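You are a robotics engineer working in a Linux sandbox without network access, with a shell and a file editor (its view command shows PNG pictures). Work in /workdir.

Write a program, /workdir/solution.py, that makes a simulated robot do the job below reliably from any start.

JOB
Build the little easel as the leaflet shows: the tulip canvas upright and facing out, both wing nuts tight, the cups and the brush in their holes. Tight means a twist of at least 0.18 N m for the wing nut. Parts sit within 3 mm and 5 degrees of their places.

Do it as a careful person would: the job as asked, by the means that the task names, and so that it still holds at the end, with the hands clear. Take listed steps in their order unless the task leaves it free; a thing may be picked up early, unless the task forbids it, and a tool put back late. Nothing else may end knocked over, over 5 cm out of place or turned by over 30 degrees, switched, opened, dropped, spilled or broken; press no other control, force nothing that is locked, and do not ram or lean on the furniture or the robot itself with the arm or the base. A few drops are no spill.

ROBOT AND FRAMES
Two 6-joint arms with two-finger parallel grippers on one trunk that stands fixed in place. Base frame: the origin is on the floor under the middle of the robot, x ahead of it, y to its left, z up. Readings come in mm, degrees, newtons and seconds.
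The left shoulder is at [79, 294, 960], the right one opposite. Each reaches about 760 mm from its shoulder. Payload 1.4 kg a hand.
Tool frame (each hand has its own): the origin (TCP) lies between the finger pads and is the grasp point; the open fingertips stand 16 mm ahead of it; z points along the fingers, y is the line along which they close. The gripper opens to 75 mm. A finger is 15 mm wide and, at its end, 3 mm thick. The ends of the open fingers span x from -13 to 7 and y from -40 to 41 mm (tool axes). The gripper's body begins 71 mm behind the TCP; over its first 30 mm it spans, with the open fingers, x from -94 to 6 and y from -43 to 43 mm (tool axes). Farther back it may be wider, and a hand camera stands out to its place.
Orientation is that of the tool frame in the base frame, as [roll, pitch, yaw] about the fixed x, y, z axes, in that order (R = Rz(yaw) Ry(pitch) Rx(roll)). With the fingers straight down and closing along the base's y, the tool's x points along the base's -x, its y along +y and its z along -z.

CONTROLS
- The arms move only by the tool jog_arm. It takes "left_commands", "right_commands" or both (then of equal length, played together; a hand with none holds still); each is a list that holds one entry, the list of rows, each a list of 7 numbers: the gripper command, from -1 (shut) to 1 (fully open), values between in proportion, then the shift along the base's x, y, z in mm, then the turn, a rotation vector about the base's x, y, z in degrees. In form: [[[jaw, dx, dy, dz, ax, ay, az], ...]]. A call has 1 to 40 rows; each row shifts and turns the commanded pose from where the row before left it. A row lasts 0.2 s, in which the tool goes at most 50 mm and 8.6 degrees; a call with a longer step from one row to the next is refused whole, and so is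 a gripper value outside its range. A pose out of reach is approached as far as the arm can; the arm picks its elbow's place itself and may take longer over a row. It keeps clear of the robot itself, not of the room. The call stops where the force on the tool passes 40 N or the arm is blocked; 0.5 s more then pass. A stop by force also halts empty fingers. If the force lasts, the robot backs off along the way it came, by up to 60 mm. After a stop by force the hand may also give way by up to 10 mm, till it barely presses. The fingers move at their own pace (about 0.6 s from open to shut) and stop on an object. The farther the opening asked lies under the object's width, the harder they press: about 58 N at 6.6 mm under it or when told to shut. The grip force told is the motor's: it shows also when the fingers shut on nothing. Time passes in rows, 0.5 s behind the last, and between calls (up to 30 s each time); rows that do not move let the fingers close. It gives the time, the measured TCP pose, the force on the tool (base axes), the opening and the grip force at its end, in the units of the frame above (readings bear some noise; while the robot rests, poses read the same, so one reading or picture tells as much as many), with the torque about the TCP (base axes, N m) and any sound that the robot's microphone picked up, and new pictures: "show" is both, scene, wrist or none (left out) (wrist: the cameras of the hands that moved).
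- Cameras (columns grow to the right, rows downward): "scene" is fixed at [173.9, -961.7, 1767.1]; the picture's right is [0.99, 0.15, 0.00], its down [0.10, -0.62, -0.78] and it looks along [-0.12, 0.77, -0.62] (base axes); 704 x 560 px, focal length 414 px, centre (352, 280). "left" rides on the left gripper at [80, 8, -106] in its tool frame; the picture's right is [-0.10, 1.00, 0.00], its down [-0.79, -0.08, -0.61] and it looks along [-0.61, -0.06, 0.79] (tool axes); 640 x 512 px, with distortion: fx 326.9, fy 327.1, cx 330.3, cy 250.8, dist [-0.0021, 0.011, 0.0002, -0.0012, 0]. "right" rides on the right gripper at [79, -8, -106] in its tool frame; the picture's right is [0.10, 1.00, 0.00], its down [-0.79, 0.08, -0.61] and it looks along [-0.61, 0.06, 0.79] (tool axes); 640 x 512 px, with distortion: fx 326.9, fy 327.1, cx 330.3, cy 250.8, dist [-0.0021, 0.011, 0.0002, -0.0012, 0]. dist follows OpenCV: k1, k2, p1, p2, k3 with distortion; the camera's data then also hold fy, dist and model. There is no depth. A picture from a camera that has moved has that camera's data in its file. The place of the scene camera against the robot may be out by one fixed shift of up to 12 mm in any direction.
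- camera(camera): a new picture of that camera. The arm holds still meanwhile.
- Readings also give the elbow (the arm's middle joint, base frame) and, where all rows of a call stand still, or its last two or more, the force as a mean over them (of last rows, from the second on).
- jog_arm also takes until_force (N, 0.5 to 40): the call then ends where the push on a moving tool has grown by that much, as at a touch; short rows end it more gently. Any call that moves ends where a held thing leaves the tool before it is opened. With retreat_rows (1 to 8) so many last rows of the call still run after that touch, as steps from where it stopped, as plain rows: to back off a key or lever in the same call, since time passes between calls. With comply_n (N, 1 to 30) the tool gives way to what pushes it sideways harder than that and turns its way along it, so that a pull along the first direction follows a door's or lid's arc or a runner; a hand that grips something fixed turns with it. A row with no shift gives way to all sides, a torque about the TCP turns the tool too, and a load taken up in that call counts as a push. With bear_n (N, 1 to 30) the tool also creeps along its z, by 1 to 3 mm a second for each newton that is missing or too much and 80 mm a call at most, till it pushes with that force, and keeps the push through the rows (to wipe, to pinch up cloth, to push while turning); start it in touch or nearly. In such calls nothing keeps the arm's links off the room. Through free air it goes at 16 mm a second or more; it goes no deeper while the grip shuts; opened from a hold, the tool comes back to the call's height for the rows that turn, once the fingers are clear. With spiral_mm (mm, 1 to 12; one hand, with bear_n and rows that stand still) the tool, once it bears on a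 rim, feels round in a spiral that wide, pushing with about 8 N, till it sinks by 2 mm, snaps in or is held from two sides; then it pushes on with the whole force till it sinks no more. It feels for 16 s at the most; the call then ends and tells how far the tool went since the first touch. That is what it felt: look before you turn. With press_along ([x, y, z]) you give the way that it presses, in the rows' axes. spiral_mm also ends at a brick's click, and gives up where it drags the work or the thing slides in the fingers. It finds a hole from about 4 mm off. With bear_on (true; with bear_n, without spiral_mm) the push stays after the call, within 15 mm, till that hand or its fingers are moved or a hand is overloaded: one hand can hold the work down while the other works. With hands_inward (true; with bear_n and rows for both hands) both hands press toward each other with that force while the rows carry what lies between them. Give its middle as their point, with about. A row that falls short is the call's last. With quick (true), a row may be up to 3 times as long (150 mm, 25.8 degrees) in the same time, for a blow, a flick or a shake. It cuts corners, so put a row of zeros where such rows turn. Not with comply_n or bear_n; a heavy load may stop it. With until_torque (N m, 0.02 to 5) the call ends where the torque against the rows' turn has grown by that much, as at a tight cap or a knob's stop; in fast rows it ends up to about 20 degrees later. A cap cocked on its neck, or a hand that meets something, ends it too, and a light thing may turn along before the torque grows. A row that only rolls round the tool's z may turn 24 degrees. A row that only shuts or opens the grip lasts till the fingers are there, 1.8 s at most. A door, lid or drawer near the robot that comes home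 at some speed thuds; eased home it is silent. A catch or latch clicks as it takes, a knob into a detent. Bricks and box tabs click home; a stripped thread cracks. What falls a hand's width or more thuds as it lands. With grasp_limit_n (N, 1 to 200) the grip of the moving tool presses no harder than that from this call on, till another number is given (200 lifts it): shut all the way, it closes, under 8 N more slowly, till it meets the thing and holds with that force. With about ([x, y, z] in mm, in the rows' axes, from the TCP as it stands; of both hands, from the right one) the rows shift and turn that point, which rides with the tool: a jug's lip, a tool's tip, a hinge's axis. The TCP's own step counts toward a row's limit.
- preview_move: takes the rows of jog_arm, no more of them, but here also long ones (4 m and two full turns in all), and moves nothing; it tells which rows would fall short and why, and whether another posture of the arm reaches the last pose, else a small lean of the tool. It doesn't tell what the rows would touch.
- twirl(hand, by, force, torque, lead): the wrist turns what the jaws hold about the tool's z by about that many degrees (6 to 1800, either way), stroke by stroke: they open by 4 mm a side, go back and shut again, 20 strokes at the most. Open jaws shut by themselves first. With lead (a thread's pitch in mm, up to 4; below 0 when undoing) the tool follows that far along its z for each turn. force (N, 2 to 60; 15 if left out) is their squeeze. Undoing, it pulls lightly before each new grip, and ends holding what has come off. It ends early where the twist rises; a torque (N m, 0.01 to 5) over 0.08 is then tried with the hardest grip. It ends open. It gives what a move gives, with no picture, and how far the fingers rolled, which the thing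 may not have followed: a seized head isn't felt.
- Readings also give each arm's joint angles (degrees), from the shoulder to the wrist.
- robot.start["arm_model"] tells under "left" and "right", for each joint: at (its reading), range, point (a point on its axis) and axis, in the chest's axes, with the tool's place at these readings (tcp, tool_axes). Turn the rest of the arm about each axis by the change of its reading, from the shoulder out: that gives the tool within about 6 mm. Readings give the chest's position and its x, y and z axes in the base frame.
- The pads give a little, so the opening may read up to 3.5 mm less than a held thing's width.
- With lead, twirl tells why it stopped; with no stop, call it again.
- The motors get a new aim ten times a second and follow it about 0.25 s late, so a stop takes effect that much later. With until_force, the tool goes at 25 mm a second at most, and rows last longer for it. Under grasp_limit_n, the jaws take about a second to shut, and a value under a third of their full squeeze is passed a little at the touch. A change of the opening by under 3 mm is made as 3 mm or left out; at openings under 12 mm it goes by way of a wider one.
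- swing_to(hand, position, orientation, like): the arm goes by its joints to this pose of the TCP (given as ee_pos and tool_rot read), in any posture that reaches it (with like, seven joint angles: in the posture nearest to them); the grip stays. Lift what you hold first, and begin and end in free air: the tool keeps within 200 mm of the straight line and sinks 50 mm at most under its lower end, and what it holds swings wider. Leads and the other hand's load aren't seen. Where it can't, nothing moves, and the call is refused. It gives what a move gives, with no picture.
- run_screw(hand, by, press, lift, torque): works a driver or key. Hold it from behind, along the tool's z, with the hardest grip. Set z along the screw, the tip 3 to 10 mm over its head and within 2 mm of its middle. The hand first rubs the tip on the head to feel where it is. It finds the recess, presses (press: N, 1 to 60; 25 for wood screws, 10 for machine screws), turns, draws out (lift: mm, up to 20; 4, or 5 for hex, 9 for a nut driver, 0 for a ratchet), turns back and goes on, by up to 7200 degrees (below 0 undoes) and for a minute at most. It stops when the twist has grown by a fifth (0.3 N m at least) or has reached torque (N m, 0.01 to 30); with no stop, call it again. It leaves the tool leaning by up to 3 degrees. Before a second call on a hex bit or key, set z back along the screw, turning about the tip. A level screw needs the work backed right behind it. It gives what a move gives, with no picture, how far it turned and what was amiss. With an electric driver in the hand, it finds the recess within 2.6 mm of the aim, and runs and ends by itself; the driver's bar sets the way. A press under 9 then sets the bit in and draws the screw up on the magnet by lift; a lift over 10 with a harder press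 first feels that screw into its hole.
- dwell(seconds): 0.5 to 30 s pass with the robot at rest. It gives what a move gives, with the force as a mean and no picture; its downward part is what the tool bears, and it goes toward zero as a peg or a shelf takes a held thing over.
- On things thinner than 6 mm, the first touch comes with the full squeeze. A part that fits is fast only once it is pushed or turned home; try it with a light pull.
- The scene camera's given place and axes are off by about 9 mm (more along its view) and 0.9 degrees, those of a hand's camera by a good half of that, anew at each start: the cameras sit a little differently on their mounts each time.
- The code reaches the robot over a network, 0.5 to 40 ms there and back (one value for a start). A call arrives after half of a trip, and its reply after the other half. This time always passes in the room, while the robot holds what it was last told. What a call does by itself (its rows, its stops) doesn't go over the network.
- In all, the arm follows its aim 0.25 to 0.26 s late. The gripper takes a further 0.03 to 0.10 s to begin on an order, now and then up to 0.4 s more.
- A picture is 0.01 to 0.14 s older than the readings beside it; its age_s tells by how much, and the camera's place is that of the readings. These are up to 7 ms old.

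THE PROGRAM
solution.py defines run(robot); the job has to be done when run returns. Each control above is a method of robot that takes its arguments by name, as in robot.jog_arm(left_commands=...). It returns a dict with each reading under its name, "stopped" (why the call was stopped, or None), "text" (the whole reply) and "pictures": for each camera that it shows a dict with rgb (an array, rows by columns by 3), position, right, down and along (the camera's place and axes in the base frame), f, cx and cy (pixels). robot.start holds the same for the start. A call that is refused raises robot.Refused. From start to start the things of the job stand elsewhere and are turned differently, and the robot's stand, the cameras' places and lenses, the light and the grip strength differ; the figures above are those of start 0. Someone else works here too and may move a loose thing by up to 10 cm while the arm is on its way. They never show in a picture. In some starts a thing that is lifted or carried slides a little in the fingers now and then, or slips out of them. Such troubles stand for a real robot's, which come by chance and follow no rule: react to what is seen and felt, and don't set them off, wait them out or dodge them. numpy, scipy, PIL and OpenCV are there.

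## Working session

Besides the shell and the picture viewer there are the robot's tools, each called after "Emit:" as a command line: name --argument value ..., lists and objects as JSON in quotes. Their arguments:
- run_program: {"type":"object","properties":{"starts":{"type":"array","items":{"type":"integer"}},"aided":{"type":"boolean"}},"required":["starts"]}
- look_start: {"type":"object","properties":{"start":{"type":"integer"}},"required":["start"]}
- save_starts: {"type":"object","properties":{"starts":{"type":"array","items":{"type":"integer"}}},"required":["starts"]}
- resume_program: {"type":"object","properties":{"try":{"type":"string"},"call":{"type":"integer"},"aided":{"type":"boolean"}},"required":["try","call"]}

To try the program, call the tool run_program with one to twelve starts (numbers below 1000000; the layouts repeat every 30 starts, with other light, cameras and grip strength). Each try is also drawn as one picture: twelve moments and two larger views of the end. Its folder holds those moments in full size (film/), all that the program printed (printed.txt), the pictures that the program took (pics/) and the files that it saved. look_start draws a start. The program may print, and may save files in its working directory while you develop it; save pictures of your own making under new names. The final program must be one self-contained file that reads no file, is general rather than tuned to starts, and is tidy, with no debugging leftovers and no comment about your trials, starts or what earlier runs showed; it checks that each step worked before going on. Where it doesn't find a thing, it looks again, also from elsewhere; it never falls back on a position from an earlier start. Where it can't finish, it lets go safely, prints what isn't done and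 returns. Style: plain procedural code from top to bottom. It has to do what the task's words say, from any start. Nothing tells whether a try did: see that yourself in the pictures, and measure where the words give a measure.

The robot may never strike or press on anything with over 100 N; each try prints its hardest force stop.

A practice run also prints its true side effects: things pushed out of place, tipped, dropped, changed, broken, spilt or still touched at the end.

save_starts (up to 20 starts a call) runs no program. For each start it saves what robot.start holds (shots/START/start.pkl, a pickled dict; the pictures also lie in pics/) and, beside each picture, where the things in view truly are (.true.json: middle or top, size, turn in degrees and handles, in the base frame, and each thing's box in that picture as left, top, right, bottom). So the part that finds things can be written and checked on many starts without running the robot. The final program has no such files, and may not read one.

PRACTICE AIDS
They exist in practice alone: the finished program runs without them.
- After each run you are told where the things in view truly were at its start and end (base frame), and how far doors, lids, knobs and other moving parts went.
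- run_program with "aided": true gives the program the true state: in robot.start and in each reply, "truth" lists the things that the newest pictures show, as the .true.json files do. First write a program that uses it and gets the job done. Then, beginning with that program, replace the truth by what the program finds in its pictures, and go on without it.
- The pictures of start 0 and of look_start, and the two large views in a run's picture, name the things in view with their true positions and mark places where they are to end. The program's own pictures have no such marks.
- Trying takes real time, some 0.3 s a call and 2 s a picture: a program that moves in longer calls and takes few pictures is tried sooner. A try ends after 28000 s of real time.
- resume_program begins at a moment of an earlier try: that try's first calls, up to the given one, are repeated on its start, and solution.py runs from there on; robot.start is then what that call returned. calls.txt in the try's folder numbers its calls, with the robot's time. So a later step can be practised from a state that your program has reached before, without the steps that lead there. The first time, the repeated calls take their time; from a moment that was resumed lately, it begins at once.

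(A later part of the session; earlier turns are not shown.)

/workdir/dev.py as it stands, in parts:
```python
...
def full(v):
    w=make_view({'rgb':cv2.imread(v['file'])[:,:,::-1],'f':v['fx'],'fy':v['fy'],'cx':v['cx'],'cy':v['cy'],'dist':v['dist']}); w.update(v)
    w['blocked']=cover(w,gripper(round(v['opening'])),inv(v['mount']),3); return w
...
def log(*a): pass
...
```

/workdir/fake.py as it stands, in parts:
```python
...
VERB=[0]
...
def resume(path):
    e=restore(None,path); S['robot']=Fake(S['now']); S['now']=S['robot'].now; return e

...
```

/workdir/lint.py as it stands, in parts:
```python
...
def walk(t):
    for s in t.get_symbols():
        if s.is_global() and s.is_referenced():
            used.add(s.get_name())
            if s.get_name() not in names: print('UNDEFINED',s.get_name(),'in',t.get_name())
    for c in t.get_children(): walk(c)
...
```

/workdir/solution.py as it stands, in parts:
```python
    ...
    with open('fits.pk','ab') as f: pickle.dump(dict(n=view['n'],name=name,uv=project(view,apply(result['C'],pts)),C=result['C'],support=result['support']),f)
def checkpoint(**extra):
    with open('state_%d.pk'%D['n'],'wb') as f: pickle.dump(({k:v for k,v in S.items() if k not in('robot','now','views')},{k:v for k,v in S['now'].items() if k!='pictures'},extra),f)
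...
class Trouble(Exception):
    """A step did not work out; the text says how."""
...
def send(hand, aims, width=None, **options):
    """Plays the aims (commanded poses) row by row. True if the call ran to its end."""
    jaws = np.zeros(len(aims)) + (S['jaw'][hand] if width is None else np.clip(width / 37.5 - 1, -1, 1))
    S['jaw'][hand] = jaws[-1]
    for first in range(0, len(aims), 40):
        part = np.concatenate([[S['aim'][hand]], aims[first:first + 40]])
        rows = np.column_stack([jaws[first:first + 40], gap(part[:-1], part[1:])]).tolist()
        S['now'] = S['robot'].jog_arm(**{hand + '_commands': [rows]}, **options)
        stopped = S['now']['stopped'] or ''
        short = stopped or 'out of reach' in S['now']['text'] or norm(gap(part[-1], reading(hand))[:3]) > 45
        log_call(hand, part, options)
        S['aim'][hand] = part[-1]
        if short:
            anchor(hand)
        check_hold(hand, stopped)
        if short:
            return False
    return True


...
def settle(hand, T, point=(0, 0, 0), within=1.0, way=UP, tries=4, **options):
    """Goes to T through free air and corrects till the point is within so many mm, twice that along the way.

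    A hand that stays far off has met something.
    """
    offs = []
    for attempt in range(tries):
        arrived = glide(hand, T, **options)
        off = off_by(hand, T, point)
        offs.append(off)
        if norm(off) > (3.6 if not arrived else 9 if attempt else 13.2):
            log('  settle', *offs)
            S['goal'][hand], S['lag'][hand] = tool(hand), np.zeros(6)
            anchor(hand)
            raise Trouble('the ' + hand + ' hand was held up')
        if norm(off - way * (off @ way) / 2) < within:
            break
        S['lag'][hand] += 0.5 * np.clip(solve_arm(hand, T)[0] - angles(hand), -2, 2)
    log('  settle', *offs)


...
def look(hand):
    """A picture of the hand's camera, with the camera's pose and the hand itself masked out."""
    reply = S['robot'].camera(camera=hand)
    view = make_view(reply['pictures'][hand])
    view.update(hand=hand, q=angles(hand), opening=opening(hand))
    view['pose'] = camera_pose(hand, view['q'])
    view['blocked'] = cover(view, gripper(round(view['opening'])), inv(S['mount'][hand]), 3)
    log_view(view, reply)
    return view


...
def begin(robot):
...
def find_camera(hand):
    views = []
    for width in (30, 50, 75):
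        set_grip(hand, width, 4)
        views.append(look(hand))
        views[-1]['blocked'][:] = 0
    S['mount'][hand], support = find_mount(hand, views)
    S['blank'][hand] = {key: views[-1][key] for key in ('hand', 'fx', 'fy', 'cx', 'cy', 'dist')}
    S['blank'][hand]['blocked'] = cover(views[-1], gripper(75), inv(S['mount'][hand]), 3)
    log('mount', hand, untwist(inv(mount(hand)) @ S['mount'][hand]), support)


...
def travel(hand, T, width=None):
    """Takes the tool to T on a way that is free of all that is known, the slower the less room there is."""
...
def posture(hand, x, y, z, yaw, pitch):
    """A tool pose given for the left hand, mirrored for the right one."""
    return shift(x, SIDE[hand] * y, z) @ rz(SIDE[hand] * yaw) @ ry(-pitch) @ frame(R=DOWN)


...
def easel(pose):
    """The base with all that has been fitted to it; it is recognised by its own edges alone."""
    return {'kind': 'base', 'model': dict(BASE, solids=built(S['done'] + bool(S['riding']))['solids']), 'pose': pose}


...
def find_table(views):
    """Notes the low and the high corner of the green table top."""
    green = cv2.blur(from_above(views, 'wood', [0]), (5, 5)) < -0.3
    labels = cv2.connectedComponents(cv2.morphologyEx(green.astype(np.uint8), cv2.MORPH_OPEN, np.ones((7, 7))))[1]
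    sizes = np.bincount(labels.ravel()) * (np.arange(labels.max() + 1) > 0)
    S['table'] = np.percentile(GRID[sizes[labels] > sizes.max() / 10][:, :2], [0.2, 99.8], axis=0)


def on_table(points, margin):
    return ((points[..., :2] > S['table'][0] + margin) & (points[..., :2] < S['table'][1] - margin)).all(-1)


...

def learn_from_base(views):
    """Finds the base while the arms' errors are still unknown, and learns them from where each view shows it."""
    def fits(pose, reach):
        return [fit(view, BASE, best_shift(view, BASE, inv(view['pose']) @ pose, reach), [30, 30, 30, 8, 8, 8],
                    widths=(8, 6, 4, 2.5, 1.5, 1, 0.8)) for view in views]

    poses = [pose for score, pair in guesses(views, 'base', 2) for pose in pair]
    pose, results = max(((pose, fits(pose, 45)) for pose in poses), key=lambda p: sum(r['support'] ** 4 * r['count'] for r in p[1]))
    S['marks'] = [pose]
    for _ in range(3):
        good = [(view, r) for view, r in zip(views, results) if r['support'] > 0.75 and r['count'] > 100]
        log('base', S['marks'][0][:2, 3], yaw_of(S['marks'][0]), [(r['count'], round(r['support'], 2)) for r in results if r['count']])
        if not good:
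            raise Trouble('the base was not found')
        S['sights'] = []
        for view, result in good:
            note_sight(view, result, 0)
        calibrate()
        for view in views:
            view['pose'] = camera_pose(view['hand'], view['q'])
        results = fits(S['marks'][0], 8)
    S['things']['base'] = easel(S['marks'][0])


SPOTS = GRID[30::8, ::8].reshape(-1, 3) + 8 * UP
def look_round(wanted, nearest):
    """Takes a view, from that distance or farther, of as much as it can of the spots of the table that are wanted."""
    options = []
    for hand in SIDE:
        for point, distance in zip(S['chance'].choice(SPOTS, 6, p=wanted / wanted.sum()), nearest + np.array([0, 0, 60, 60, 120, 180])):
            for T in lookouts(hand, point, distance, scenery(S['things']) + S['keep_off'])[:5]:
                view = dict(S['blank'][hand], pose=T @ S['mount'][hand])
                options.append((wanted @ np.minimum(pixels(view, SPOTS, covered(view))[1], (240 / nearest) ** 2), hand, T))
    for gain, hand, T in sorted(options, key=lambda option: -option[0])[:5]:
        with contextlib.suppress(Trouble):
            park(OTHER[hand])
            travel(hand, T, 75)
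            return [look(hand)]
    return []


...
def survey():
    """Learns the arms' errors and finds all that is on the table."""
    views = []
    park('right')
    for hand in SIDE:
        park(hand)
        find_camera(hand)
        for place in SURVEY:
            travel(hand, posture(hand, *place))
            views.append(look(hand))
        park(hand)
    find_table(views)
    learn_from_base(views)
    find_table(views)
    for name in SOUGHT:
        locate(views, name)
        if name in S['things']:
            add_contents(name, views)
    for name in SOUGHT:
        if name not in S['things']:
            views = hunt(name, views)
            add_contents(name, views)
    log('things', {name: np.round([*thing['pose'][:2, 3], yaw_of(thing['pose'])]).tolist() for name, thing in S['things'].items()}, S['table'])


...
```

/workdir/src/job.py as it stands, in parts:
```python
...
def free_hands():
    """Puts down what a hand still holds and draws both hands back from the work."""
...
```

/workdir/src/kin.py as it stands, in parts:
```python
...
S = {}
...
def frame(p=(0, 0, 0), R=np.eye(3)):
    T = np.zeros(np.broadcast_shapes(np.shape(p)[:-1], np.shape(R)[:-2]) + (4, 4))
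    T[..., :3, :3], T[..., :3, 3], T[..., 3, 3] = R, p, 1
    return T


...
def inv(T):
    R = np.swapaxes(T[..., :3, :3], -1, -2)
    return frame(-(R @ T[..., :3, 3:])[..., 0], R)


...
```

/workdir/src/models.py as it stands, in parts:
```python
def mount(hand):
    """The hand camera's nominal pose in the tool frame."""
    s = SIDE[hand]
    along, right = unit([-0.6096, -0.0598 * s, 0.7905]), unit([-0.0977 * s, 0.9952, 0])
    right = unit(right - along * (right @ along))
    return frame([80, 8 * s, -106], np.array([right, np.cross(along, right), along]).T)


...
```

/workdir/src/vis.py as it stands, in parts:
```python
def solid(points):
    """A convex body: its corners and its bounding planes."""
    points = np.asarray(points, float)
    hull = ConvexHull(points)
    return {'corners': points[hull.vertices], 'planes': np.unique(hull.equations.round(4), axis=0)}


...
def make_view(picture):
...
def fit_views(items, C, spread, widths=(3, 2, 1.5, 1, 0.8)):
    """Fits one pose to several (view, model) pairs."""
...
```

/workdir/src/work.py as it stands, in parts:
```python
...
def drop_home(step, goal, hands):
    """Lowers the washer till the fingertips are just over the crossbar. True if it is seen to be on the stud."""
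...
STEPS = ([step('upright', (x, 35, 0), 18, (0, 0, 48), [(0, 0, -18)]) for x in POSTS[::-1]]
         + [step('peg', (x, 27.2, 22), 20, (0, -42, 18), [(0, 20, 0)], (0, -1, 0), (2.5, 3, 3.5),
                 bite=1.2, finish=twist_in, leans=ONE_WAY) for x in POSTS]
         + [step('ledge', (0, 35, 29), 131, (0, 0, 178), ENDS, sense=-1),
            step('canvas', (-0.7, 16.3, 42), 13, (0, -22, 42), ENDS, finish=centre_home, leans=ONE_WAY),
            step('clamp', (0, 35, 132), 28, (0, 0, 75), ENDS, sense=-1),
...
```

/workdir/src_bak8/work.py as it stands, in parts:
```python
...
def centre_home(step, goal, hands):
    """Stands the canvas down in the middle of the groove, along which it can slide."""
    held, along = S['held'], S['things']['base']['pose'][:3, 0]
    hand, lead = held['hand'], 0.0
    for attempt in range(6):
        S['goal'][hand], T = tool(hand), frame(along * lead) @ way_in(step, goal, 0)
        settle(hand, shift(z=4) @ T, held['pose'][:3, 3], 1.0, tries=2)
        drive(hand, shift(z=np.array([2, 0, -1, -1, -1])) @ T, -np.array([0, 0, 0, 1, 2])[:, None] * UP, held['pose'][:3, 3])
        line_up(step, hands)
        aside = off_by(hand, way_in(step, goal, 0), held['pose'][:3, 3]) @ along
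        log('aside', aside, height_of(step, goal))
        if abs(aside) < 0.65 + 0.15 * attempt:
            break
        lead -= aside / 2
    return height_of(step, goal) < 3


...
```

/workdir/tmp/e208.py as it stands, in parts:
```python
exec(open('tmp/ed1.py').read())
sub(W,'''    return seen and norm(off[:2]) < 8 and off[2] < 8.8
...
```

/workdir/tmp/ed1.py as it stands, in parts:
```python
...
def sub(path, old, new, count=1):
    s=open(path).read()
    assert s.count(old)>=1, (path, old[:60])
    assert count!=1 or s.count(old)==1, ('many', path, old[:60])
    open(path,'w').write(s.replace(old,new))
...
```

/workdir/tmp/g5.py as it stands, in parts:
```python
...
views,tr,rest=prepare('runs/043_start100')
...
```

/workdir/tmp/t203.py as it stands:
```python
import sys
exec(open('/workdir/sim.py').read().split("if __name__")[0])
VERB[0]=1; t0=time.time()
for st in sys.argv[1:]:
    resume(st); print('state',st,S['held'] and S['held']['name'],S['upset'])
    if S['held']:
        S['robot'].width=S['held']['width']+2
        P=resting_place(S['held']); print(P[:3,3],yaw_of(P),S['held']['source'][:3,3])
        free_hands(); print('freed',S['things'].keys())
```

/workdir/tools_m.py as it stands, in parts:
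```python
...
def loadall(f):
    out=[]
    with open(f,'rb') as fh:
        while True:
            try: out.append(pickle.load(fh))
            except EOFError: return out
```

```bash
cd /workdir && export OMP_NUM_THREADS=1 && python tmp/t203.py runs/050_start250/state_394.pk 2>&1 | tail -5; cat > tmp/t209.py <<'EOF'
import sys
exec(open('/workdir/sim.py').read().split("if __name__")[0])
VERB[0]=1; t0=time.time()
e=resume('runs/050_start245/state_477.pk'); S['robot'].width=18; S['held']['fitting']=True
try: drop_home(STEPS[S['done']],e['goal'],e['hands'])
except Trouble as t: print(t)
free_hands(); print(S['things'].keys(), S['things']['washer 2']['pose'][:3,3])
EOF
python tmp/t209.py | tail; cat src/kin.py | sed -n 60,190p; cat lint.py
```

```text
state runs/050_start250/state_394.pk peg 2 True
[ 295.61 -308.96  747.  ] -171.74649557739127 [ 295.61 -308.96  747.  ]
freed dict_keys(['leaflet', 'ledge', 'rack', 'brush', 'washer 1', 'washer 2', 'stand', 'canvas', 'cup 2', 'nut 1', 'nut 2', 'clamp', 'base', 'cup 1', 'crossbar', 'peg 2'])
0 home? True [-0.04  0.01  4.  ] 1.0
dict_keys(['leaflet', 'rack', 'brush', 'washer 1', 'stand', 'cup 1', 'cup 2', 'nut 1', 'nut 2', 'base', 'washer 2']) [ 471.54 -132.05  756.  ]
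    return T


def shift(x=0.0, y=0.0, z=0.0):
    return frame(np.stack(np.broadcast_arrays(x, y, z), -1))


def inv(T):
    R = np.swapaxes(T[..., :3, :3], -1, -2)
    return frame(-(R @ T[..., :3, 3:])[..., 0], R)


def apply(T, P):
    P = np.asarray(P, float)
    return P @ np.swapaxes(T[..., :3, :3], -1, -2) + (T[..., :3, 3] if P.ndim == 1 or T.ndim == 2 else T[..., None, :3, 3])


def twist(x):
    return frame(x[..., :3], rot(x[..., 3:]))


def untwist(T):
    return np.concatenate([T[..., :3, 3], rotvec(T[..., :3, :3])], -1)


def adjoint(T):
    """Turns a small shift and turn in the frame T into one in the frame that T is given in."""
    R = T[:3, :3]
    return np.block([[R, np.radians(np.cross(T[:3, 3], R.T).T)], [np.zeros((3, 3)), R]])


def gap(A, B):
    """The shift and the turn, both in the outer frame's axes, that take A to B."""
    return np.concatenate([B[..., :3, 3] - A[..., :3, 3], rotvec(B[..., :3, :3] @ np.swapaxes(A[..., :3, :3], -1, -2))], -1)


def between(A, B, count):
    d = gap(A, B) * np.arange(1, count + 1)[:, None] / count
    return frame(A[:3, 3] + d[:, :3], rot(d[:, 3:]) @ A[:3, :3])


def yaw_of(T):
    return np.degrees(np.arctan2(T[..., 1, 0], T[..., 0, 0]))


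def wrap(angle, period=360.0):
    return (angle + period / 2) % period - period / 2


# ---------------------------------------------------------------- the arms

def chain(hand, q):
    """The frames of the six joints and of the tool."""
    s = SIDE[hand]
    links = [shift(60, 300 * s, 960) @ rz(-s * q[..., 0])]
    for step in (shift(20) @ ry(q[..., 1]), shift(z=264) @ ry(q[..., 2] - 90), shift(245, 0, 60) @ ry(q[..., 3] - 90),
                 shift(z=-74) @ rx(s * (q[..., 4] - 90)), rz(s * q[..., 5]), frame([-44, 0, -166.3], DOWN)):
        links.append(links[-1] @ step)
    return links


def forward(hand, q):
    return chain(hand, q)[-1]


def joints(hand, T):
    """The joint angles for a tool pose, and how far (degrees) they stay inside their limits."""
    s = SIDE[hand]
    w = apply(T, WRIST) - [60, 300 * s, 960]
    head = np.degrees(np.arctan2(w[..., 1], w[..., 0]))
    M = (rz(-head) @ T)[..., :3, :3] @ DOWN
    pitch = np.arctan2(M[..., 0, 2], M[..., 2, 2])
    side = np.degrees(np.arcsin(np.clip(-M[..., 1, 2], -1, 1)))
    roll = np.degrees(np.arctan2(M[..., 1, 0], M[..., 1, 1]))
    r = np.hypot(w[..., 0], w[..., 1]) - 20 + 74 * np.sin(pitch)
    z = w[..., 2] + 74 * np.cos(pitch)
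    d, fore = np.hypot(r, z), np.hypot(245, 60)
    bend = np.arccos(np.clip((d * d - 264 ** 2 - fore ** 2) / (2 * 264 * fore), -1, 1))
    q2 = np.degrees(np.arctan2(r, z) - np.arctan2(fore * np.sin(bend), 264 + fore * np.cos(bend)))
    q3 = np.degrees(bend + np.arctan2(60, 245))
    q = np.stack([-s * head, q2, q3, np.degrees(pitch) + 180 - q2 - q3, 90 + s * side, s * roll], -1)
    return q, (512 - d) * 0.5


def joint_axes(hand, links):
    s = SIDE[hand]
    picks = ((2, -s), (1, 1), (1, 1), (1, 1), (0, s), (2, s))
    return np.stack([sign * link[..., :3, k] for link, (k, sign) in zip(links, picks)], -2)


def weight_torques(hand, q):
    """The torques (N m) that the arm's own weight puts on its joints."""
    links = chain(hand, q)
    at = np.stack([link[..., :3, 3] for link in links[:6]], -2)
    masses = [((at[..., j, :] + at[..., j + 1, :]) / 2, kg, j) for j, kg in ((1, 1.4), (2, 1.0), (3, 0.45))]
    moment = 0
    for centre, kg, last in masses + [(apply(links[6], [-40, 0, -100]), 0.9, 5)]:
        moment = moment + np.cross(centre[..., None, :] - at, -0.00981 * kg * UP) * (np.arange(6) <= last)[:, None]
    return (joint_axes(hand, links) * moment).sum(-1)


# An arm's errors: 6 joint offsets, 6 joint compliances, the shoulder's shift and the camera's shift and turn.
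ARM_USUAL = np.array([0] * 6 + [0, 0.02, 0.08, 0.45, 0.45, 0] + [0] * 9)
ARM_SPREAD = np.array([0.5, 0.8, 0.8, 2, 1.5, 3] + [1e-3, 0.02, 0.08, 0.2, 0.3, 1e-3] + [2.5, 2.5, 3] + [0.4, 0.4, 0.7, 0.2, 0.2, 0.15])


def true_joints(hand, q):
    errors = S['errors'][hand]
    return q + errors[:6] + errors[6:12] * weight_torques(hand, q + errors[:6])


def true_pose(hand, q):
    """Where the tool truly is when the motors read q."""
    return frame(S['errors'][hand][12:15]) @ forward(hand, true_joints(hand, q))


def solve_arm(hand, T):
    """The motors' readings that truly put the tool at T, and their slack to the limits."""
    errors = S['errors'][hand]
    q, stretch = joints(hand, frame(-errors[12:15]) @ T)
    q = q - errors[:6] - errors[6:12] * weight_torques(hand, q)
    return q, np.minimum(np.minimum(q - Q_LOW, Q_HIGH - q).min(-1), stretch)


def camera_pose(hand, q):
    return true_pose(hand, q) @ S['mount'][hand] @ twist(S['errors'][hand][15:])
import ast,builtins,sys,symtable
src=open('/workdir/solution.py').read(); top=symtable.symtable(src,'s','exec')
names={s.get_name() for s in top.get_symbols() if s.is_assigned() or s.is_imported() or s.is_namespace()}|set(dir(builtins)); used=set()
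def walk(t):
    for s in t.get_symbols():
        if s.is_global() and s.is_referenced():
            used.add(s.get_name())
            if s.get_name() not in names: print('UNDEFINED',s.get_name(),'in',t.get_name())
    for c in t.get_children(): walk(c)
walk(top)
defs=[n.name for n in ast.parse(src).body if isinstance(n,ast.FunctionDef)]
for d in set(defs):
    if defs.count(d)>1: print('TWICE',d)
if len(sys.argv)>1: print('unused',sorted(names-used-set(dir(builtins))))
exec(compile(src,'solution.py','exec'),{})
```

```bash
cd /workdir && cat src/vis.py src/models.py
```

```text
def solid(points):
    """A convex body: its corners and its bounding planes."""
    points = np.asarray(points, float)
    hull = ConvexHull(points)
    return {'corners': points[hull.vertices], 'planes': np.unique(hull.equations.round(4), axis=0)}


def outline(corners, closed=True):
    corners = np.asarray(corners, float)
    count = len(corners) if closed else len(corners) - 1
    return {'lines': [(corners[i], corners[(i + 1) % len(corners)]) for i in range(count)]}


def window(x0, x1, y0, y1, z):
    return outline([(x0, y0, z), (x1, y0, z), (x1, y1, z), (x0, y1, z)])


def block(x0, x1, y0, y1, z0, z1):
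    posts = [(np.array([x, y, z0], float), np.array([x, y, z1], float)) for x in (x0, x1) for y in (y0, y1)]
    return {'solids': [solid([p for post in posts for p in post])],
            'lines': window(x0, x1, y0, y1, z0)['lines'] + window(x0, x1, y0, y1, z1)['lines'] + posts}


def prism(corners, offset):
    """A flat convex outline pulled out by offset."""
    near, far = np.asarray(corners, float), np.asarray(corners, float) + offset
    return {'solids': [solid(np.vstack([near, far]))], 'lines': outline(near)['lines'] + outline(far)['lines']}


def circle(centre, axis, radius, count):
    u = unit(np.cross(axis, [0.6, 0.8, 0] if abs(axis[2]) > 0.5 else [0, 0, 1]))
    v = np.cross(unit(axis), u)
    a = np.arange(count)[:, None] * 2 * np.pi / count
    return np.asarray(centre, float) + radius * (np.cos(a) * u + np.sin(a) * v), np.cos(a) * v - np.sin(a) * u


def ring(centre, radius, axis=(0, 0, 1)):
    return {'rings': [(centre, axis, radius)]}


def rod(a, b, radius, ends=(0, 1)):
    a, b = np.asarray(a, float), np.asarray(b, float)
    axis = unit(b - a)
    return {'solids': [solid(np.vstack([circle(c, axis, radius, 14)[0] for c in (a, b)]))],
            'rings': [((a, b)[i], axis, radius) for i in ends], 'rods': [(a, b, radius)]}


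def shape(step, *pieces):
    """Joins pieces into a model and samples its edges every step mm."""
    model = {key: [x for piece in pieces for x in piece.get(key, [])] for key in ('solids', 'lines', 'rings', 'rods')}
    points, tangents, ids = [], [], []
    for a, b in model['lines']:
        length = np.linalg.norm(b - a)
        margin = min(1.5, 0.3 * length)
        t = np.linspace(margin, length - margin, int(np.clip(length / step, 4, 30)))[:, None]
        points.append(a + t * unit(b - a))
        tangents.append(unit(b - a) + 0 * t)
    for centre, axis, radius in model['rings']:
        p, t = circle(centre, axis, radius, int(np.clip(6.3 * radius / step, 16, 48)))
        points.append(p)
        tangents.append(t)
    model['ids'] = np.concatenate([np.full(len(p), i) for i, p in enumerate(points)])
    model.update(points=np.vstack(points), tangents=np.vstack(tangents), step=step)
    return model


def joined(*members):
    """One model made of (model, pose) pairs."""
    return {'points': np.vstack([apply(T, model['points']) for model, T in members]),
            'tangents': np.vstack([model['tangents'] @ T[:3, :3].T for model, T in members]),
            'ids': np.concatenate([model['ids'] + 100 * k for k, (model, T) in enumerate(members)]), 'step': 2,
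            'solids': [solid(apply(T, body['corners'])) for model, T in members for body in model['solids']],
            'rods': [(apply(T, a), apply(T, b), radius) for model, T in members for a, b, radius in model['rods']]}


def hidden(points, eye, solids, margin):
    """Which points a solid (grown by margin) hides from the eye; all in the solids' frame."""
    out = np.zeros(len(points), bool)
    for body in solids:
        n, d = body['planes'][:, :3], body['planes'][:, 3] - margin
        rate = n @ (points - eye).T + 1e-9
        t = -(n @ eye + d)[:, None] / rate
        out |= np.maximum(np.where(rate < 0, t, 0).max(0), 0) < np.minimum(np.where(rate > 0, t, 1).min(0), 1)
    return out


def project(view, P):
    x, y = P[..., 0] / np.maximum(P[..., 2], 1), P[..., 1] / np.maximum(P[..., 2], 1)
    k1, k2, p1, p2, k3 = view['dist']
    r2 = np.minimum(x * x + y * y, 3)
    g = 1 + r2 * (k1 + r2 * (k2 + r2 * k3))
    return np.stack([view['cx'] + view['fx'] * (x * g + 2 * p1 * x * y + p2 * (r2 + 2 * x * x)),
                     view['cy'] + view['fy'] * (y * g + 2 * p2 * x * y + p1 * (r2 + 2 * y * y))], -1)


def sample(image, uv):
    flat = uv.reshape(-1, 2).astype(np.float32)
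    size = len(flat)
    flat = np.vstack([flat, np.zeros((-size % 1000, 2), np.float32)]).reshape(-1, 1000, 2)
    out = cv2.remap(image, flat, None, cv2.INTER_LINEAR, borderMode=cv2.BORDER_REPLICATE)
    return out.reshape(-1, *image.shape[2:])[:size].reshape(*uv.shape[:-1], *image.shape[2:])


def make_view(picture):
    rgb = np.asarray(picture['rgb'])
    light = (cv2.GaussianBlur(np.float32(rgb), (0, 0), 0.7) / 255) ** GAMMA
    level = cv2.GaussianBlur(light.mean(2), (0, 0), 2.5)[..., None] + 0.16 ** GAMMA
    gx = cv2.Scharr(light, -1, 1, 0) / 32 / level / GAMMA
    gy = cv2.Scharr(light, -1, 0, 1) / 32 / level / GAMMA
    return {'rgb': rgb, 'gx': gx, 'gy': gy, 'fx': picture['f'], 'fy': picture.get('fy', picture['f']),
            'cx': picture['cx'], 'cy': picture['cy'], 'dist': picture.get('dist', np.zeros(5)),
            'blocked': np.zeros(rgb.shape[:2], np.uint8)}


def tinted(view):
    """The view with the edges of colour added, which still show where shade leaves little contrast."""
    level = np.log(cv2.GaussianBlur(np.float32(view['rgb']), (0, 0), 0.7) + 15)
    tint = level[..., ::2] - level[..., 1:2]
    return dict(view, **{key: np.dstack([view[key], cv2.Scharr(tint, -1, *way) / 32]) for key, way in (('gx', (1, 0)), ('gy', (0, 1)))})


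def contour(view, model, C, others=()):
    """The model's visible edge points and tangents (model frame) for its pose C in the camera's frame."""
    eye = inv(C)[:3, 3]
    points, tangents, ids = [model['points']], [model['tangents']], [model['ids']]
    for k, (a, b, radius) in enumerate(model['rods']):
        axis, length = unit(b - a), np.linalg.norm(b - a)
        away = (eye - a) - axis * ((eye - a) @ axis)
        c = min(radius / (np.linalg.norm(away) + 1e-9), 1)
        t = np.linspace(1, length - 1, int(np.clip(length / model['step'], 5, 30)))[:, None]
        for sign in (-1, 1):
            points.append(a + t * axis + radius * (c * unit(away) + sign * np.sqrt(1 - c * c) * np.cross(axis, unit(away))))
            tangents.append(axis + 0 * t)
            ids.append(np.full(len(t), 1000 + 2 * k + (sign > 0)))
    points, tangents, ids = np.vstack(points), np.vstack(tangents), np.concatenate(ids)
    P = apply(C, points)
    uv = project(view, P)
    height, width = view['blocked'].shape
    keep = (P[:, 2] > 20) & (uv > 4).all(1) & (uv < [width - 5, height - 5]).all(1)
    keep &= np.linalg.norm(np.cross(tangents, unit(points - eye)), axis=1) > 0.2
    keep[keep] = ~hidden(points[keep], eye, model['solids'], -0.15)
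    for other, D in others:
        back = inv(D)
        keep[keep] = ~hidden(apply(back, P[keep]), back[:3, 3], other['solids'], other.get('margin', -0.15))
    keep[keep] = view['blocked'][uv[keep, 1].astype(int), uv[keep, 0].astype(int)] == 0
    return points[keep], tangents[keep], ids[keep]


def image_edges(view, C, points, tangents):
    uv = project(view, apply(C, points))
    along = unit(project(view, apply(C, points + 0.2 * tangents)) - uv)
    return uv, np.stack([-along[:, 1], along[:, 0]], 1)


def strength(view, uv, normal):
    gx, gy = sample(view['gx'], uv), sample(view['gy'], uv)
    nx, ny = np.float32(normal[..., :1]), np.float32(normal[..., 1:])
    return [np.sqrt(np.einsum('...k,...k', part, part) / 3) for part in (gx * nx + gy * ny, gy * nx - gx * ny)]


def find_edges(view, uv, normal, reach):
    """For each point the offsets (px) and weights of the picture's edges along its normal."""
    s = np.arange(-reach - 1, reach + 1.01, 1.0)
    across, along = strength(view, uv[:, None] + s[:, None] * normal[:, None], normal[:, None])
    a, b, c = across[:, :-2], across[:, 1:-1], across[:, 2:]
    peak = (b > a) & (b >= c) & (b > 1.5 * along[:, 1:-1])
    offsets = s[1:-1] + np.clip(0.5 * (a - c) / np.minimum(a - 2 * b + c, -1e-9), -0.5, 0.5)
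    return offsets, peak * np.clip((b - 0.012) / 0.07, 0, 1)


def slope(view, C, points, normal):
    """How the points' offsets along their normals change with a shift (mm) and turn (deg) in the model's frame."""
    P = apply(C, points)
    gx, gy = view['fx'] * normal[:, 0] / P[:, 2], view['fy'] * normal[:, 1] / P[:, 2]
    g = np.stack([gx, gy, -(gx * P[:, 0] + gy * P[:, 1]) / P[:, 2]], 1) @ C[:3, :3]
    return np.hstack([g, np.radians(np.cross(points, g))])


def best_shift(view, model, C, reach, others=()):
    """Moves the model across the picture by up to reach px to where its edges find most support."""
    points, tangents, _ = contour(view, model, C, others)
    if len(points) < 8:
        return C
    pick = slice(None, None, max(1, len(points) // 150))
    uv, normal = image_edges(view, C, points[pick], tangents[pick])
    s = np.arange(-reach, reach + 0.1, 1.5)
    shifts = np.stack(np.meshgrid(s, s), -1).reshape(-1, 2)
    across, along = strength(view, uv + shifts[:, None], normal)
    score = np.clip(across - along, 0, 0.1).mean(1) * (1 - 0.15 * (shifts ** 2).sum(1) / reach ** 2)
    du, dv = shifts[score.argmax()]
    middle = apply(C, points.mean(0))
    goal = middle + np.array([du / view['fx'], dv / view['fy'], 0]) * middle[2]
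    axis = np.cross(unit(middle), unit(goal))
    return frame(R=rot(np.degrees(axis))) @ C


def fit(view, model, C, spread, others=(), widths=(4, 2.5, 1.5, 1, 0.8), prior=None):
    """Fits the model's pose in the camera's frame to the picture's edges; spread is the prior's (mm, deg)."""
    prior = C if prior is None else prior
    hold = np.diag(1 / np.square(spread)) if np.ndim(spread) == 1 else spread
    result = {'C': C, 'support': 0.0, 'count': 0, 'info': np.zeros((6, 6))}
    for width in widths:
        points, tangents, ids = contour(view, model, C, others)
        if len(points) < 8:
            return result
        uv, normal = image_edges(view, C, points, tangents)
        offsets, weights = find_edges(view, uv, normal, int(2.5 * width + 1))
        J = slope(view, C, points, normal)
        away = untwist(inv(prior) @ C)
        x = np.zeros(6)
        for _ in range(4):
            w = weights * np.exp(-0.5 * ((offsets - (J @ x)[:, None]) / width) ** 2)
            total = w.sum(1)
            goal = (w * offsets).sum(1) / (total + 1e-9)
            trust = total / (total + 0.3)
            info = (J * trust[:, None]).T @ J / 2.0
            x = np.linalg.solve(info + hold, J.T @ (trust * goal) / 2.0 - hold @ away)
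        C = C @ twist(x)
    near = (np.minimum(2 * weights, 1) * (np.abs(offsets - (J @ x)[:, None]) < 1.3)).max(1)
    return {'C': C, 'support': near.mean(), 'count': len(points), 'info': info,
            'ids': ids, 'miss': goal - J @ x, 'trust': trust, 'J': J, 'points': points}


def cover(view, model, C, grow=0, mask=None):
    """The picture's pixels that the model's bodies cover."""
    mask = np.zeros(view['blocked'].shape, np.uint8) if mask is None else mask
    own = np.zeros_like(mask)
    for body in model['solids']:
        P = apply(C, body['corners'])
        if P[:, 2].min() > 5:
            uv = np.clip(project(view, P), -2000, 2500)
            cv2.fillConvexPoly(own, cv2.convexHull(np.round(uv * 4).astype(np.int32)), 1, shift=2)
    if grow:
        kernel = cv2.getStructuringElement(cv2.MORPH_ELLIPSE, (2 * abs(grow) + 1,) * 2)
        own = cv2.dilate(own, kernel) if grow > 0 else cv2.erode(own, kernel)
    return mask | own


def fit_views(items, C, spread, widths=(3, 2, 1.5, 1, 0.8)):
    """Fits one pose to several (view, model) pairs."""
    prior, hold = C, np.diag(1 / np.square(spread))
    for width in widths:
        results = [fit(view, model, C, spread, widths=(width,)) for view, model in items]
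        info = sum(r['info'] for r in results)
        pull = sum((r['info'] + hold) @ untwist(inv(C) @ r['C']) for r in results)
        C = C @ twist(np.linalg.solve(info + hold, pull - hold @ untwist(inv(prior) @ C)))
    return C, np.mean([r['support'] for r in results])


def find_mount(hand, views):
    """Where the hand's camera truly sits, from the fingers' outline at several openings."""
    C = inv(mount(hand))
    across, deep = np.arange(-11, 11.1, 1.0), np.arange(-21, 21.1, 1.5)
    shifts = np.stack(np.meshgrid(across, across, deep), -1).reshape(-1, 3)
    items = [(view, finger_edges(hand, view['opening'])) for view in views]
    score = 0
    for view, model in items:
        points, tangents = model['points'][::4], model['tangents'][::4]
        normal = image_edges(view, C, points, tangents)[1]
        a, b = strength(view, project(view, apply(C, points) + shifts[:, None]), normal)
        score = score + np.clip(a - b, 0, 0.15).mean(1)
    C, support = fit_views(items, frame(shifts[score.argmax()]) @ C, [3, 3, 3, 0.5, 0.5, 0.5])
    return inv(C), support


def mount(hand):
    """The hand camera's nominal pose in the tool frame."""
    s = SIDE[hand]
    along, right = unit([-0.6096, -0.0598 * s, 0.7905]), unit([-0.0977 * s, 0.9952, 0])
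    right = unit(right - along * (right @ along))
    return frame([80, 8 * s, -106], np.array([right, np.cross(along, right), along]).T)


def finger_edges(hand, opening):
    """The fingers' outline as the hand's own camera sees it."""
    both = [[(5.4, 3.14, 14), (5.4, 7.55, -11), (5.6, 22.75, -48)], [(5.5, 0.3, 15.3), (6, 2.7, 15.3)],
            [(1.5, 0, 15.3), (-5, 0, 16.15), (-13.7, 0, 7), (-19.9, 0.1, 0), (-30.1, 0.85, -11), (-39.9, 1.5, -22)]]
    one = [[(-39.9, 1.5, -22), (-51.4, 2.2, -35)], [(3.5, 24.93, -61.6), (-14.5, 24.8, -61.7)]]
    other = [[(3.55, 24.8, -54), (3.3, 24.95, -70)], [(5, -29, -62.85), (5, -8, -62.85)]]
    return shape(2.5, *[outline((np.array(line) + [0, opening / 2, 0]) * [1, s * SIDE[hand], 1], False)
                        for s, lines in ((-1, both + one), (1, both + other)) for line in lines])


@functools.lru_cache(200)
def gripper(opening):
    """The hand as convex bodies in the tool frame."""
    levels = [(16, -5, 3), (-11, -30, 7.6), (-35, -51.5, 17.5), (-48, -66, 23), (-62, -94, 25), (-76, -94, 25)]
    solids = []
    for s in (-1, 1):
        for pair in zip(levels, levels[1:]):
            solids.append(solid([(x, s * (opening / 2 + y), z) for z, back, thick in pair for x in (back, 5.6) for y in (0, thick)]))
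    solids += block(-94, 6, -44, 44, -100, -62.5)['solids'] + block(-90, -12, -32, 32, -200, -100)['solids']
    return {'solids': solids}


@functools.lru_cache(200)
def bulky(opening, hand):
    """The hand with its camera and wrist, as it hides things from the other camera."""
    y = 8 * SIDE[hand]
    extra = block(68, 108, y - 18, y + 18, -138, -92)['solids'] + block(-12, 70, y - 14, y + 14, -136, -108)['solids']
    return {'solids': gripper(opening)['solids'] + extra + block(-130, 0, -45, 45, -290, -135)['solids'], 'margin': 1.2}


POSTS = (-55.0, 55.0)
BASE = shape(4, block(-125, 125, -80, 80, -23, 0), *[window(x - 6.25, x + 6.25, 28.75, 41.25, 0) for x in POSTS],
             ring((-45, -50, 0), 17.5), ring((45, -50, 0), 17.5), ring((103, -48, 0), 5.55))
UPRIGHT = shape(2, block(-5.7, 5.7, -5.8, 5.8, -18, 0), block(-7.7, 7.7, -23.7, 23.7, 0.2, 7.6), block(-7.8, 7.8, -7.8, 7.8, 0.2, 159.9),
                rod((0, 0, 160), (0, 0, 183), 2.7, ()), ring((0, -7.85, 22), 3.7, (0, 1, 0)), ring((0, 7.85, 22), 3.7, (0, 1, 0)))
PEG = shape(1.2, block(-6.8, 6.8, -21.9, 0, -6.8, 6.8), rod((0, 0, 0), (0, 20, 0), 2.8, (1,)))
LEDGE = shape(3, block(-94.9, 94.9, -12, 15.1, 0.3, 25.8), block(-94.9, 94.9, -35.6, -25.4, 0.3, 25.8),
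              {'solids': block(-94.9, 94.9, -35, 15, 0.3, 13)['solids']}, window(-94.9, 94.9, -25.4, -12, 13),
              *[window(x - 8.55, x + 8.55, -8.55, 8.55, 25.8) for x in POSTS])
CLAMP = shape(3, block(-71.9, 71.9, -42.6, 13.5, 0.3, 11.8), *[window(x - 8.7, x + 8.7, -8.7, 8.7, 11.8) for x in POSTS])
CROSSBAR = shape(3, block(-71.9, 71.9, -10.9, 10.9, 0.5, 11.8), *[ring((x, 0, 11.8), 3.64) for x in POSTS])
WING = np.array([(7, 2), (13, 5), (15, 13), (14, 15.7), (11, 16.5), (8, 14), (7, 10)])
NUT = shape(1, rod((0, 0, 0), (0, 0, 9.5), 6.9), ring((0, 0, 9.5), 3.14),
            *[prism([(s * x, -1.75, z) for x, z in WING], (0, 3.5, 0)) for s in (-1, 1)])
WASHER = shape(1, rod((0, 0, 0), (0, 0, 2), 10), ring((0, 0, 2), 3.4))
CUP = shape(2, rod((0, 0, 0), (0, 0, 42), 16.5), ring((0, 0, 42), 14.5))
BRUSH = shape(2, rod((0, 0, 0), (0, 0, 82), 4.8), {'solids': rod((0, 0, 82), (0, 0, 130), 4.5)['solids']})
CANVAS = shape(3, block(-75, 75, -6, 6, 0, 90))
STAND = shape(3, block(-50, 50, -21, -7, 0, 18), block(-50, 50, 7, 21, 0, 18), {'solids': block(-72, 72, -12, 12, 0, 5)['solids']})
RACK = shape(2, block(-22, 22, -20, 20, 0, 30), block(-22, 22, -120, -20, 0, 8), block(-18, 18, -60.3, -49.7, 8, 16),
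             block(-18, 18, -105.3, -94.7, 8, 16), {'solids': block(-12, 12, -142, 42, 0, 6)['solids']})
```

```bash
cd /workdir && export OMP_NUM_THREADS=1 && cat > tmp/t210.py <<'EOF'
import glob,re
exec(open('/workdir/dev.py').read())
for d in sorted(glob.glob('runs/04[4-9]*')+glob.glob('runs/050*')):
    if not os.path.exists(d+'/views.pk'): continue
    L=open(d+'/log.txt').read()
    m=re.search(r'\[(\d+)\] things',L)
    if not m: continue
    end=int(m[1]); seen={}; moved=set()
    for v in loadall(d+'/views.pk'):
        if v['n']>end: break
        for t in v['truth'] or []: seen.setdefault(t['name'],set()).add(tuple(t['centre'][:2]))
    many={k:s for k,s in seen.items() if len(s)>(2 if k in('easel upright','ledge peg','washer','wing nut','dipper cup') else 1)}
    tr=[(int(a),b) for a,b in re.findall(r'\[(\d+)\] TROUBLE the (.*?) is not where',L)]
    print(d[5:],end,many,tr,end=' | ')
EOF
python tmp/t210.py | cut -c1-4000
```

```text
045_start120 44 {} [(46, 'base'), (1237, 'cup 2'), (1272, 'cup 2'), (1382, 'cup 2'), (1459, 'cup 2')] | 045_start124 44 {} [] | 045_start129 44 {} [] | 045_start133 44 {} [] | 045_start138 44 {} [] | 045_start141 44 {} [] | 045_start142 43 {} [(801, 'nut 2')] | 045_start144 44 {} [(297, 'peg 2'), (302, 'peg 2'), (307, 'peg 2'), (312, 'peg 2'), (317, 'peg 2'), (322, 'peg 2'), (327, 'peg 2'), (334, 'peg 2'), (341, 'peg 2'), (346, 'peg 2')] | 045_start145 44 {} [(64, 'base')] | 045_start147 44 {} [(145, 'upright 1'), (438, 'clamp')] | 046_start155 46 {} [] | 046_start158 44 {} [(372, 'ledge')] | 046_start160 46 {} [(123, 'upright 2'), (561, 'nut 1')] | 046_start161 44 {} [] | 046_start167 46 {} [(532, 'canvas')] | 046_start170 44 {} [(100, 'base')] | 046_start173 44 {} [(431, 'washer 1'), (662, 'nut 1')] | 046_start176 44 {} [] |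 046_start178 44 {} [(969, 'brush')] | 046_start179 44 {} [] | 047_start181 52 {} [] | 047_start182 44 {} [] | 047_start183 44 {} [(550, 'nut 2')] | 047_start185 46 {} [(86, 'upright 1'), (366, 'peg 2'), (388, 'peg 2'), (397, 'peg 2'), (406, 'peg 2'), (429, 'peg 2'), (437, 'peg 2')] | 047_start186 44 {} [(64, 'peg 1'), (83, 'nut 2')] | 047_start187 44 {} [] | 047_start190 51 {} [] | 047_start195 44 {} [] | 047_start196 44 {} [(46, 'ledge')] | 047_start197 44 {} [] | 048_start192 44 {} [] | 048_start194 44 {} [(96, 'peg 1')] | 048_start199 46 {} [] | 048_start200 44 {} [] | 048_start208 44 {} [] | 048_start213 44 {} [] | 048_start215 46 {} [] | 048_start217 44 {} [] | 048_start218 44 {} [] | 048_start220 46 {} [(101, 'base')] | 049_start192 44 {} [] | 049_start194 44 {} [(97, 'peg 2')] | 049_start199 46 {} [] | 049_start200 44 {} [] | 049_start208 44 {} [] | 049_start213 44 {} [(78, 'base')] | 049_start215 46 {} [(464, 'crossbar')] | 049_start217 44 {} [(134, 'clamp')] | 049_start218 44 {} [(448, 'clamp')] | 049_start220 46 {} [] | 050_start221 44 {} [] | 050_start227 46 {} [(127, 'base')] | 050_start230 44 {} [] | 050_start231 44 {} [] | 050_start238 44 {} [] | 050_start239 44 {} [] | 050_start240 44 {} [] | 050_start245 44 {} [] | 050_start248 43 {} [(220, 'clamp')] | 050_start250 46 {} [(345, 'peg 2'), (421, 'easel')] | 
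```

```bash
cd /workdir && export OMP_NUM_THREADS=1 && grep -n "ids\b\|'miss'\|'trust'\|\['J'\]\|\['points'\]" src/{kin,vis,models,parts,devlog,ctl,plan,work,find,job}.py dev.py tools_m.py fake.py sim.py | grep -v solids | cut -c1-170; grep -n "contour(" src/{vis,models,devlog,ctl,plan,work,find,job}.py dev.py | cut -c1-150; cat src/parts.py | head -3 | cut -c1-100; tail -c 300 src/models.py | cat -A | tail -2 | cut -c1-50; head -c 200 src/models.py
```

```text
src/vis.py:53:    points, tangents, ids = [], [], []
src/vis.py:64:    model['ids'] = np.concatenate([np.full(len(p), i) for i, p in enumerate(points)])
src/vis.py:71:    return {'points': np.vstack([apply(T, model['points']) for model, T in members]),
src/vis.py:73:            'ids': np.concatenate([model['ids'] + 100 * k for k, (model, T) in enumerate(members)]), 'step': 2,
src/vis.py:127:    points, tangents, ids = [model['points']], [model['tangents']], [model['ids']]
src/vis.py:136:            ids.append(np.full(len(t), 1000 + 2 * k + (sign > 0)))
src/vis.py:137:    points, tangents, ids = np.vstack(points), np.vstack(tangents), np.concatenate(ids)
src/vis.py:148:    return points[keep], tangents[keep], ids[keep]
src/vis.py:205:        points, tangents, ids = contour(view, model, C, others)
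src/vis.py:223:            'ids': ids, 'miss': goal - J @ x, 'trust': trust, 'J': J, 'points': points}
src/vis.py:260:        points, tangents = model['points'][::4], model['tangents'][::4]
src/work.py:300:    return sorted((norm(apply(thing['pose'], thing['model']['points'])[:, None] - points).min(), name)
src/work.py:406:    points = apply(S['things'][name]['pose'], S['things'][name]['model']['points'])
src/work.py:555:        near = (norm(model['points'][:, None] - mouths).min(1) < 55) & (model['points'][:, 2] > 0.1)
src/work.py:557:        model = dict(model, rods=rods, **{key: model[key][near] for key in ('points', 'tangents', 'ids')})
src/find.py:126:    points, ways = KINDS[kind]['model']['points'], [kind] + ['tipped cup'] * (kind == 'cup' and len(hints) > 0)
src/job.py:210:            in_line = np.abs(apply(inv(S['site']) @ thing['pose'], thing['model']['points'])[:, 0]).min() < 220
src/vis.py:124:def contour(view, model, C, others=()):
src/vis.py:183:    points, tangents, _ = contour(view, model, C, others)
src/vis.py:205:        points, tangents, ids = contour(view, model, C, others)
src/devlog.py:20:    pts=contour(view,model,result['C'],others)[0]
src/work.py:119:    shown = [len(contour(view, thing['model'], inv(view['pose']) @ thing['pose'], in_front(view, name))[0]) for view in views]
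src/work.py:583:    points, tangents, _ = contour(view, model, C, others)
dev.py:11:        pts,_,_=contour(view,model,C,*o); uvs.append(project(view,apply(C,pts)))
LEAFLET = shape(8, outline([(-210, 0, 1), (210, 0, 1), (210, 167, 265), (-210, 167, 265)]),
                *[{'solids': [solid([(x, y, z) for x in (-210, 210) for z in (low, low + 33) for y i
                  for low in range(0, 264, 33)])
RACK = shape(2, block(-22, 22, -20, 20, 0, 30), bl
             block(-18, 18, -105.3, -94.7, 8, 16),


def mount(hand):
    """The hand camera's nominal pose in the tool frame."""
    s = SIDE[hand]
    along, right = unit([-0.6096, -0.0598 * s, 0.7905]), unit([-0.0977 * s, 0.9952, 0])
    right = un
```

```bash
cd /workdir && export OMP_NUM_THREADS=1 && cat > tmp/e211.py <<'EOF'
exec(open('tmp/ed1.py').read())
V,K,M,PA='src/vis.py','src/kin.py','src/models.py','src/parts.py'
sub(V,"    points, tangents, ids = [], [], []\n","    points, tangents = [], []\n")
sub(V,"    model['ids'] = np.concatenate([np.full(len(p), i) for i, p in enumerate(points)])\n","")
sub(V,"""for model, T in members]),
            'ids': np.concatenate([model['ids'] + 100 * k for k, (model, T) in enumerate(members)]), 'step': 2,
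""","""for model, T in members]), 'step': 2,
""")
sub(V,"points, tangents, ids = [model['points']], [model['tangents']], [model['ids']]\n    for k, (a, b, radius) in enumerate(model['rods']):","points, tangents = [model['points']], [model['tangents']]\n    for a, b, radius in model['rods']:")
sub(V,"            ids.append(np.full(len(t), 1000 + 2 * k + (sign > 0)))\n","")
sub(V,"points, tangents, ids = np.vstack(points), np.vstack(tangents), np.concatenate(ids)","points, tangents = np.vstack(points), np.vstack(tangents)")
sub(V,"tangents[keep], ids[keep]","tangents[keep]")
sub(V,"points, tangents, _ = contour","points, tangents = contour")
sub(V,"points, tangents, ids = contour","points, tangents = contour")
sub(V,"""'info': info,
            'ids': ids, 'miss': goal - J @ x, 'trust': trust, 'J': J, 'points': points}""","'info': info}")
sub(V,"    return C, np.mean([r['support'] for r in results])\n","    return C\n")
sub(V,"""    C, support = fit_views(items, frame(shifts[score.argmax()]) @ C, [3, 3, 3, 0.5, 0.5, 0.5])
    return inv(C), support
""","""    return inv(fit_views(items, frame(shifts[score.argmax()]) @ C, [3, 3, 3, 0.5, 0.5, 0.5]))
""")
sub(V,"\n\ndef solid(points):","\n\n# ---------------------------------------------------------------- shapes, and fitting them to pictures\n\ndef solid(points):")
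sub(M,"\n\ndef mount(hand):","\n\n# ---------------------------------------------------------------- the hands and the parts\n\ndef mount(hand):")
sub(W,"('points', 'tangents', 'ids')","('points', 'tangents')")
sub(W,"points, tangents, _ = contour","points, tangents = contour")
sub('dev.py',"pts,_,_=contour","pts,_=contour")
sub(C,"S['mount'][hand], support = find_mount","S['mount'][hand] = find_mount")
sub(C,"S['mount'][hand]), support)","S['mount'][hand]))")
sub(C,"    offs = []\n","")
sub(C,"        offs.append(off)\n","")
sub(C,"log('  settle', *offs)","log('  settle', attempt, off)",2)
sub(F,'''    """Finds the base while the arms' errors are still unknown, and learns them from where each view shows it."""''',
'''    """Finds the base while the arms' errors are still unknown, and learns them from where each view shows it. True if found."""''')
sub(F,"            raise Trouble('the base was not found')\n","            return False\n")
sub(F,"    S['things']['base'] = easel(S['marks'][0])\n","    S['things']['base'] = easel(S['marks'][0])\n    return True\n")
sub(F,'''    learn_from_base(views)
    find_table(views)
''','''    for attempt in range(6):
        if learn_from_base(views):
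            break
        views += look_round(on_table(SPOTS, 15) * 1.0, 300)
    else:
        raise Trouble('the base was not found')
    find_table(views)
''')
sub(F,'''            travel(hand, posture(hand, *place))
            views.append(look(hand))
''','''            with contextlib.suppress(Trouble):
                travel(hand, posture(hand, *place))
                views.append(look(hand))
''')
s=open(K).read()
open(K,'w').write('''"""Builds the easel of the leaflet with two soft arms and the cameras on their hands.

The program learns the arms' errors and finds the parts, slides the base to where every step is within reach, and fits
the parts in the leaflet's order. Each part is guided by both cameras, and seen in its place before the next is taken.
"""
'''+s)
sub(K,"S = {}\n","S = {}  # All that is known of the robot and the table; see begin().\n")
EOF
python tmp/e211.py && cat > strip.py <<'EOF'
# builds the final solution.py: the sources without the development log
import ast
src=''.join(open(f'/workdir/src/{f}.py').read() for f in 'kin vis models parts ctl plan work find job'.split())
lines=src.split('\n'); drop=set()
def is_log(n): return isinstance(n,ast.Expr) and isinstance(n.value,ast.Call) and isinstance(n.value.func,ast.Name) and (n.value.func.id.startswith('log') or n.value.func.id=='checkpoint')
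for node in ast.walk(ast.parse(src)):
    for field in ('body','orelse'):
        block=getattr(node,field,None)
        if isinstance(block,list) and block:
            assert not all(map(is_log,block)),block[0].lineno
            for n in filter(is_log,block): drop|=set(range(n.lineno-1,n.end_lineno))
out='\n'.join(l for k,l in enumerate(lines) if k not in drop)
old="""    reply = S['robot'].camera(camera=hand)
    view = make_view(reply['pictures'][hand])
"""
assert old in out
out=out.replace(old,"    view = make_view(S['robot'].camera(camera=hand)['pictures'][hand])\n")
open('/workdir/solution.py','w').write(out)
# names that are set in a function and never read
for f in ast.walk(ast.parse(out)):
    if isinstance(f,ast.FunctionDef):
        st={n.id for n in ast.walk(f) if isinstance(n,ast.Name) and isinstance(n.ctx,ast.Store)}|{a.arg for a in f.args.args}
        ld={n.id for n in ast.walk(f) if isinstance(n,ast.Name) and isinstance(n.ctx,ast.Load)}
        if st-ld-{'_'}: print('never read in',f.name,st-ld-{'_'})
print(len(out.split('\n')),'lines, longest',max(map(len,out.split('\n'))))
EOF
python strip.py && python lint.py v; grep -n "log\b\|log(" solution.py | grep -v np.log | head
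```

```text
never read in route {'attempt'}
never read in plan_move {'distance'}
never read in plan_push {'depth'}
never read in press_home {'hands'}
never read in see_fitted {'prior'}
never read in run_down {'stroke'}
never read in learn_from_base {'score'}
never read in look_round {'gain'}
never read in survey {'attempt'}
never read in in_the_way {'distance'}
never read in ways {'attempt'}
2768 lines, longest 150
unused ['WING', 'caught', 'drop_home', 'low', 'prism', 'run', 's', 'twist_in']
2097:# Each colour's log(red / green) and log(blue / green), less the table's, and how far each may stray from that.
```

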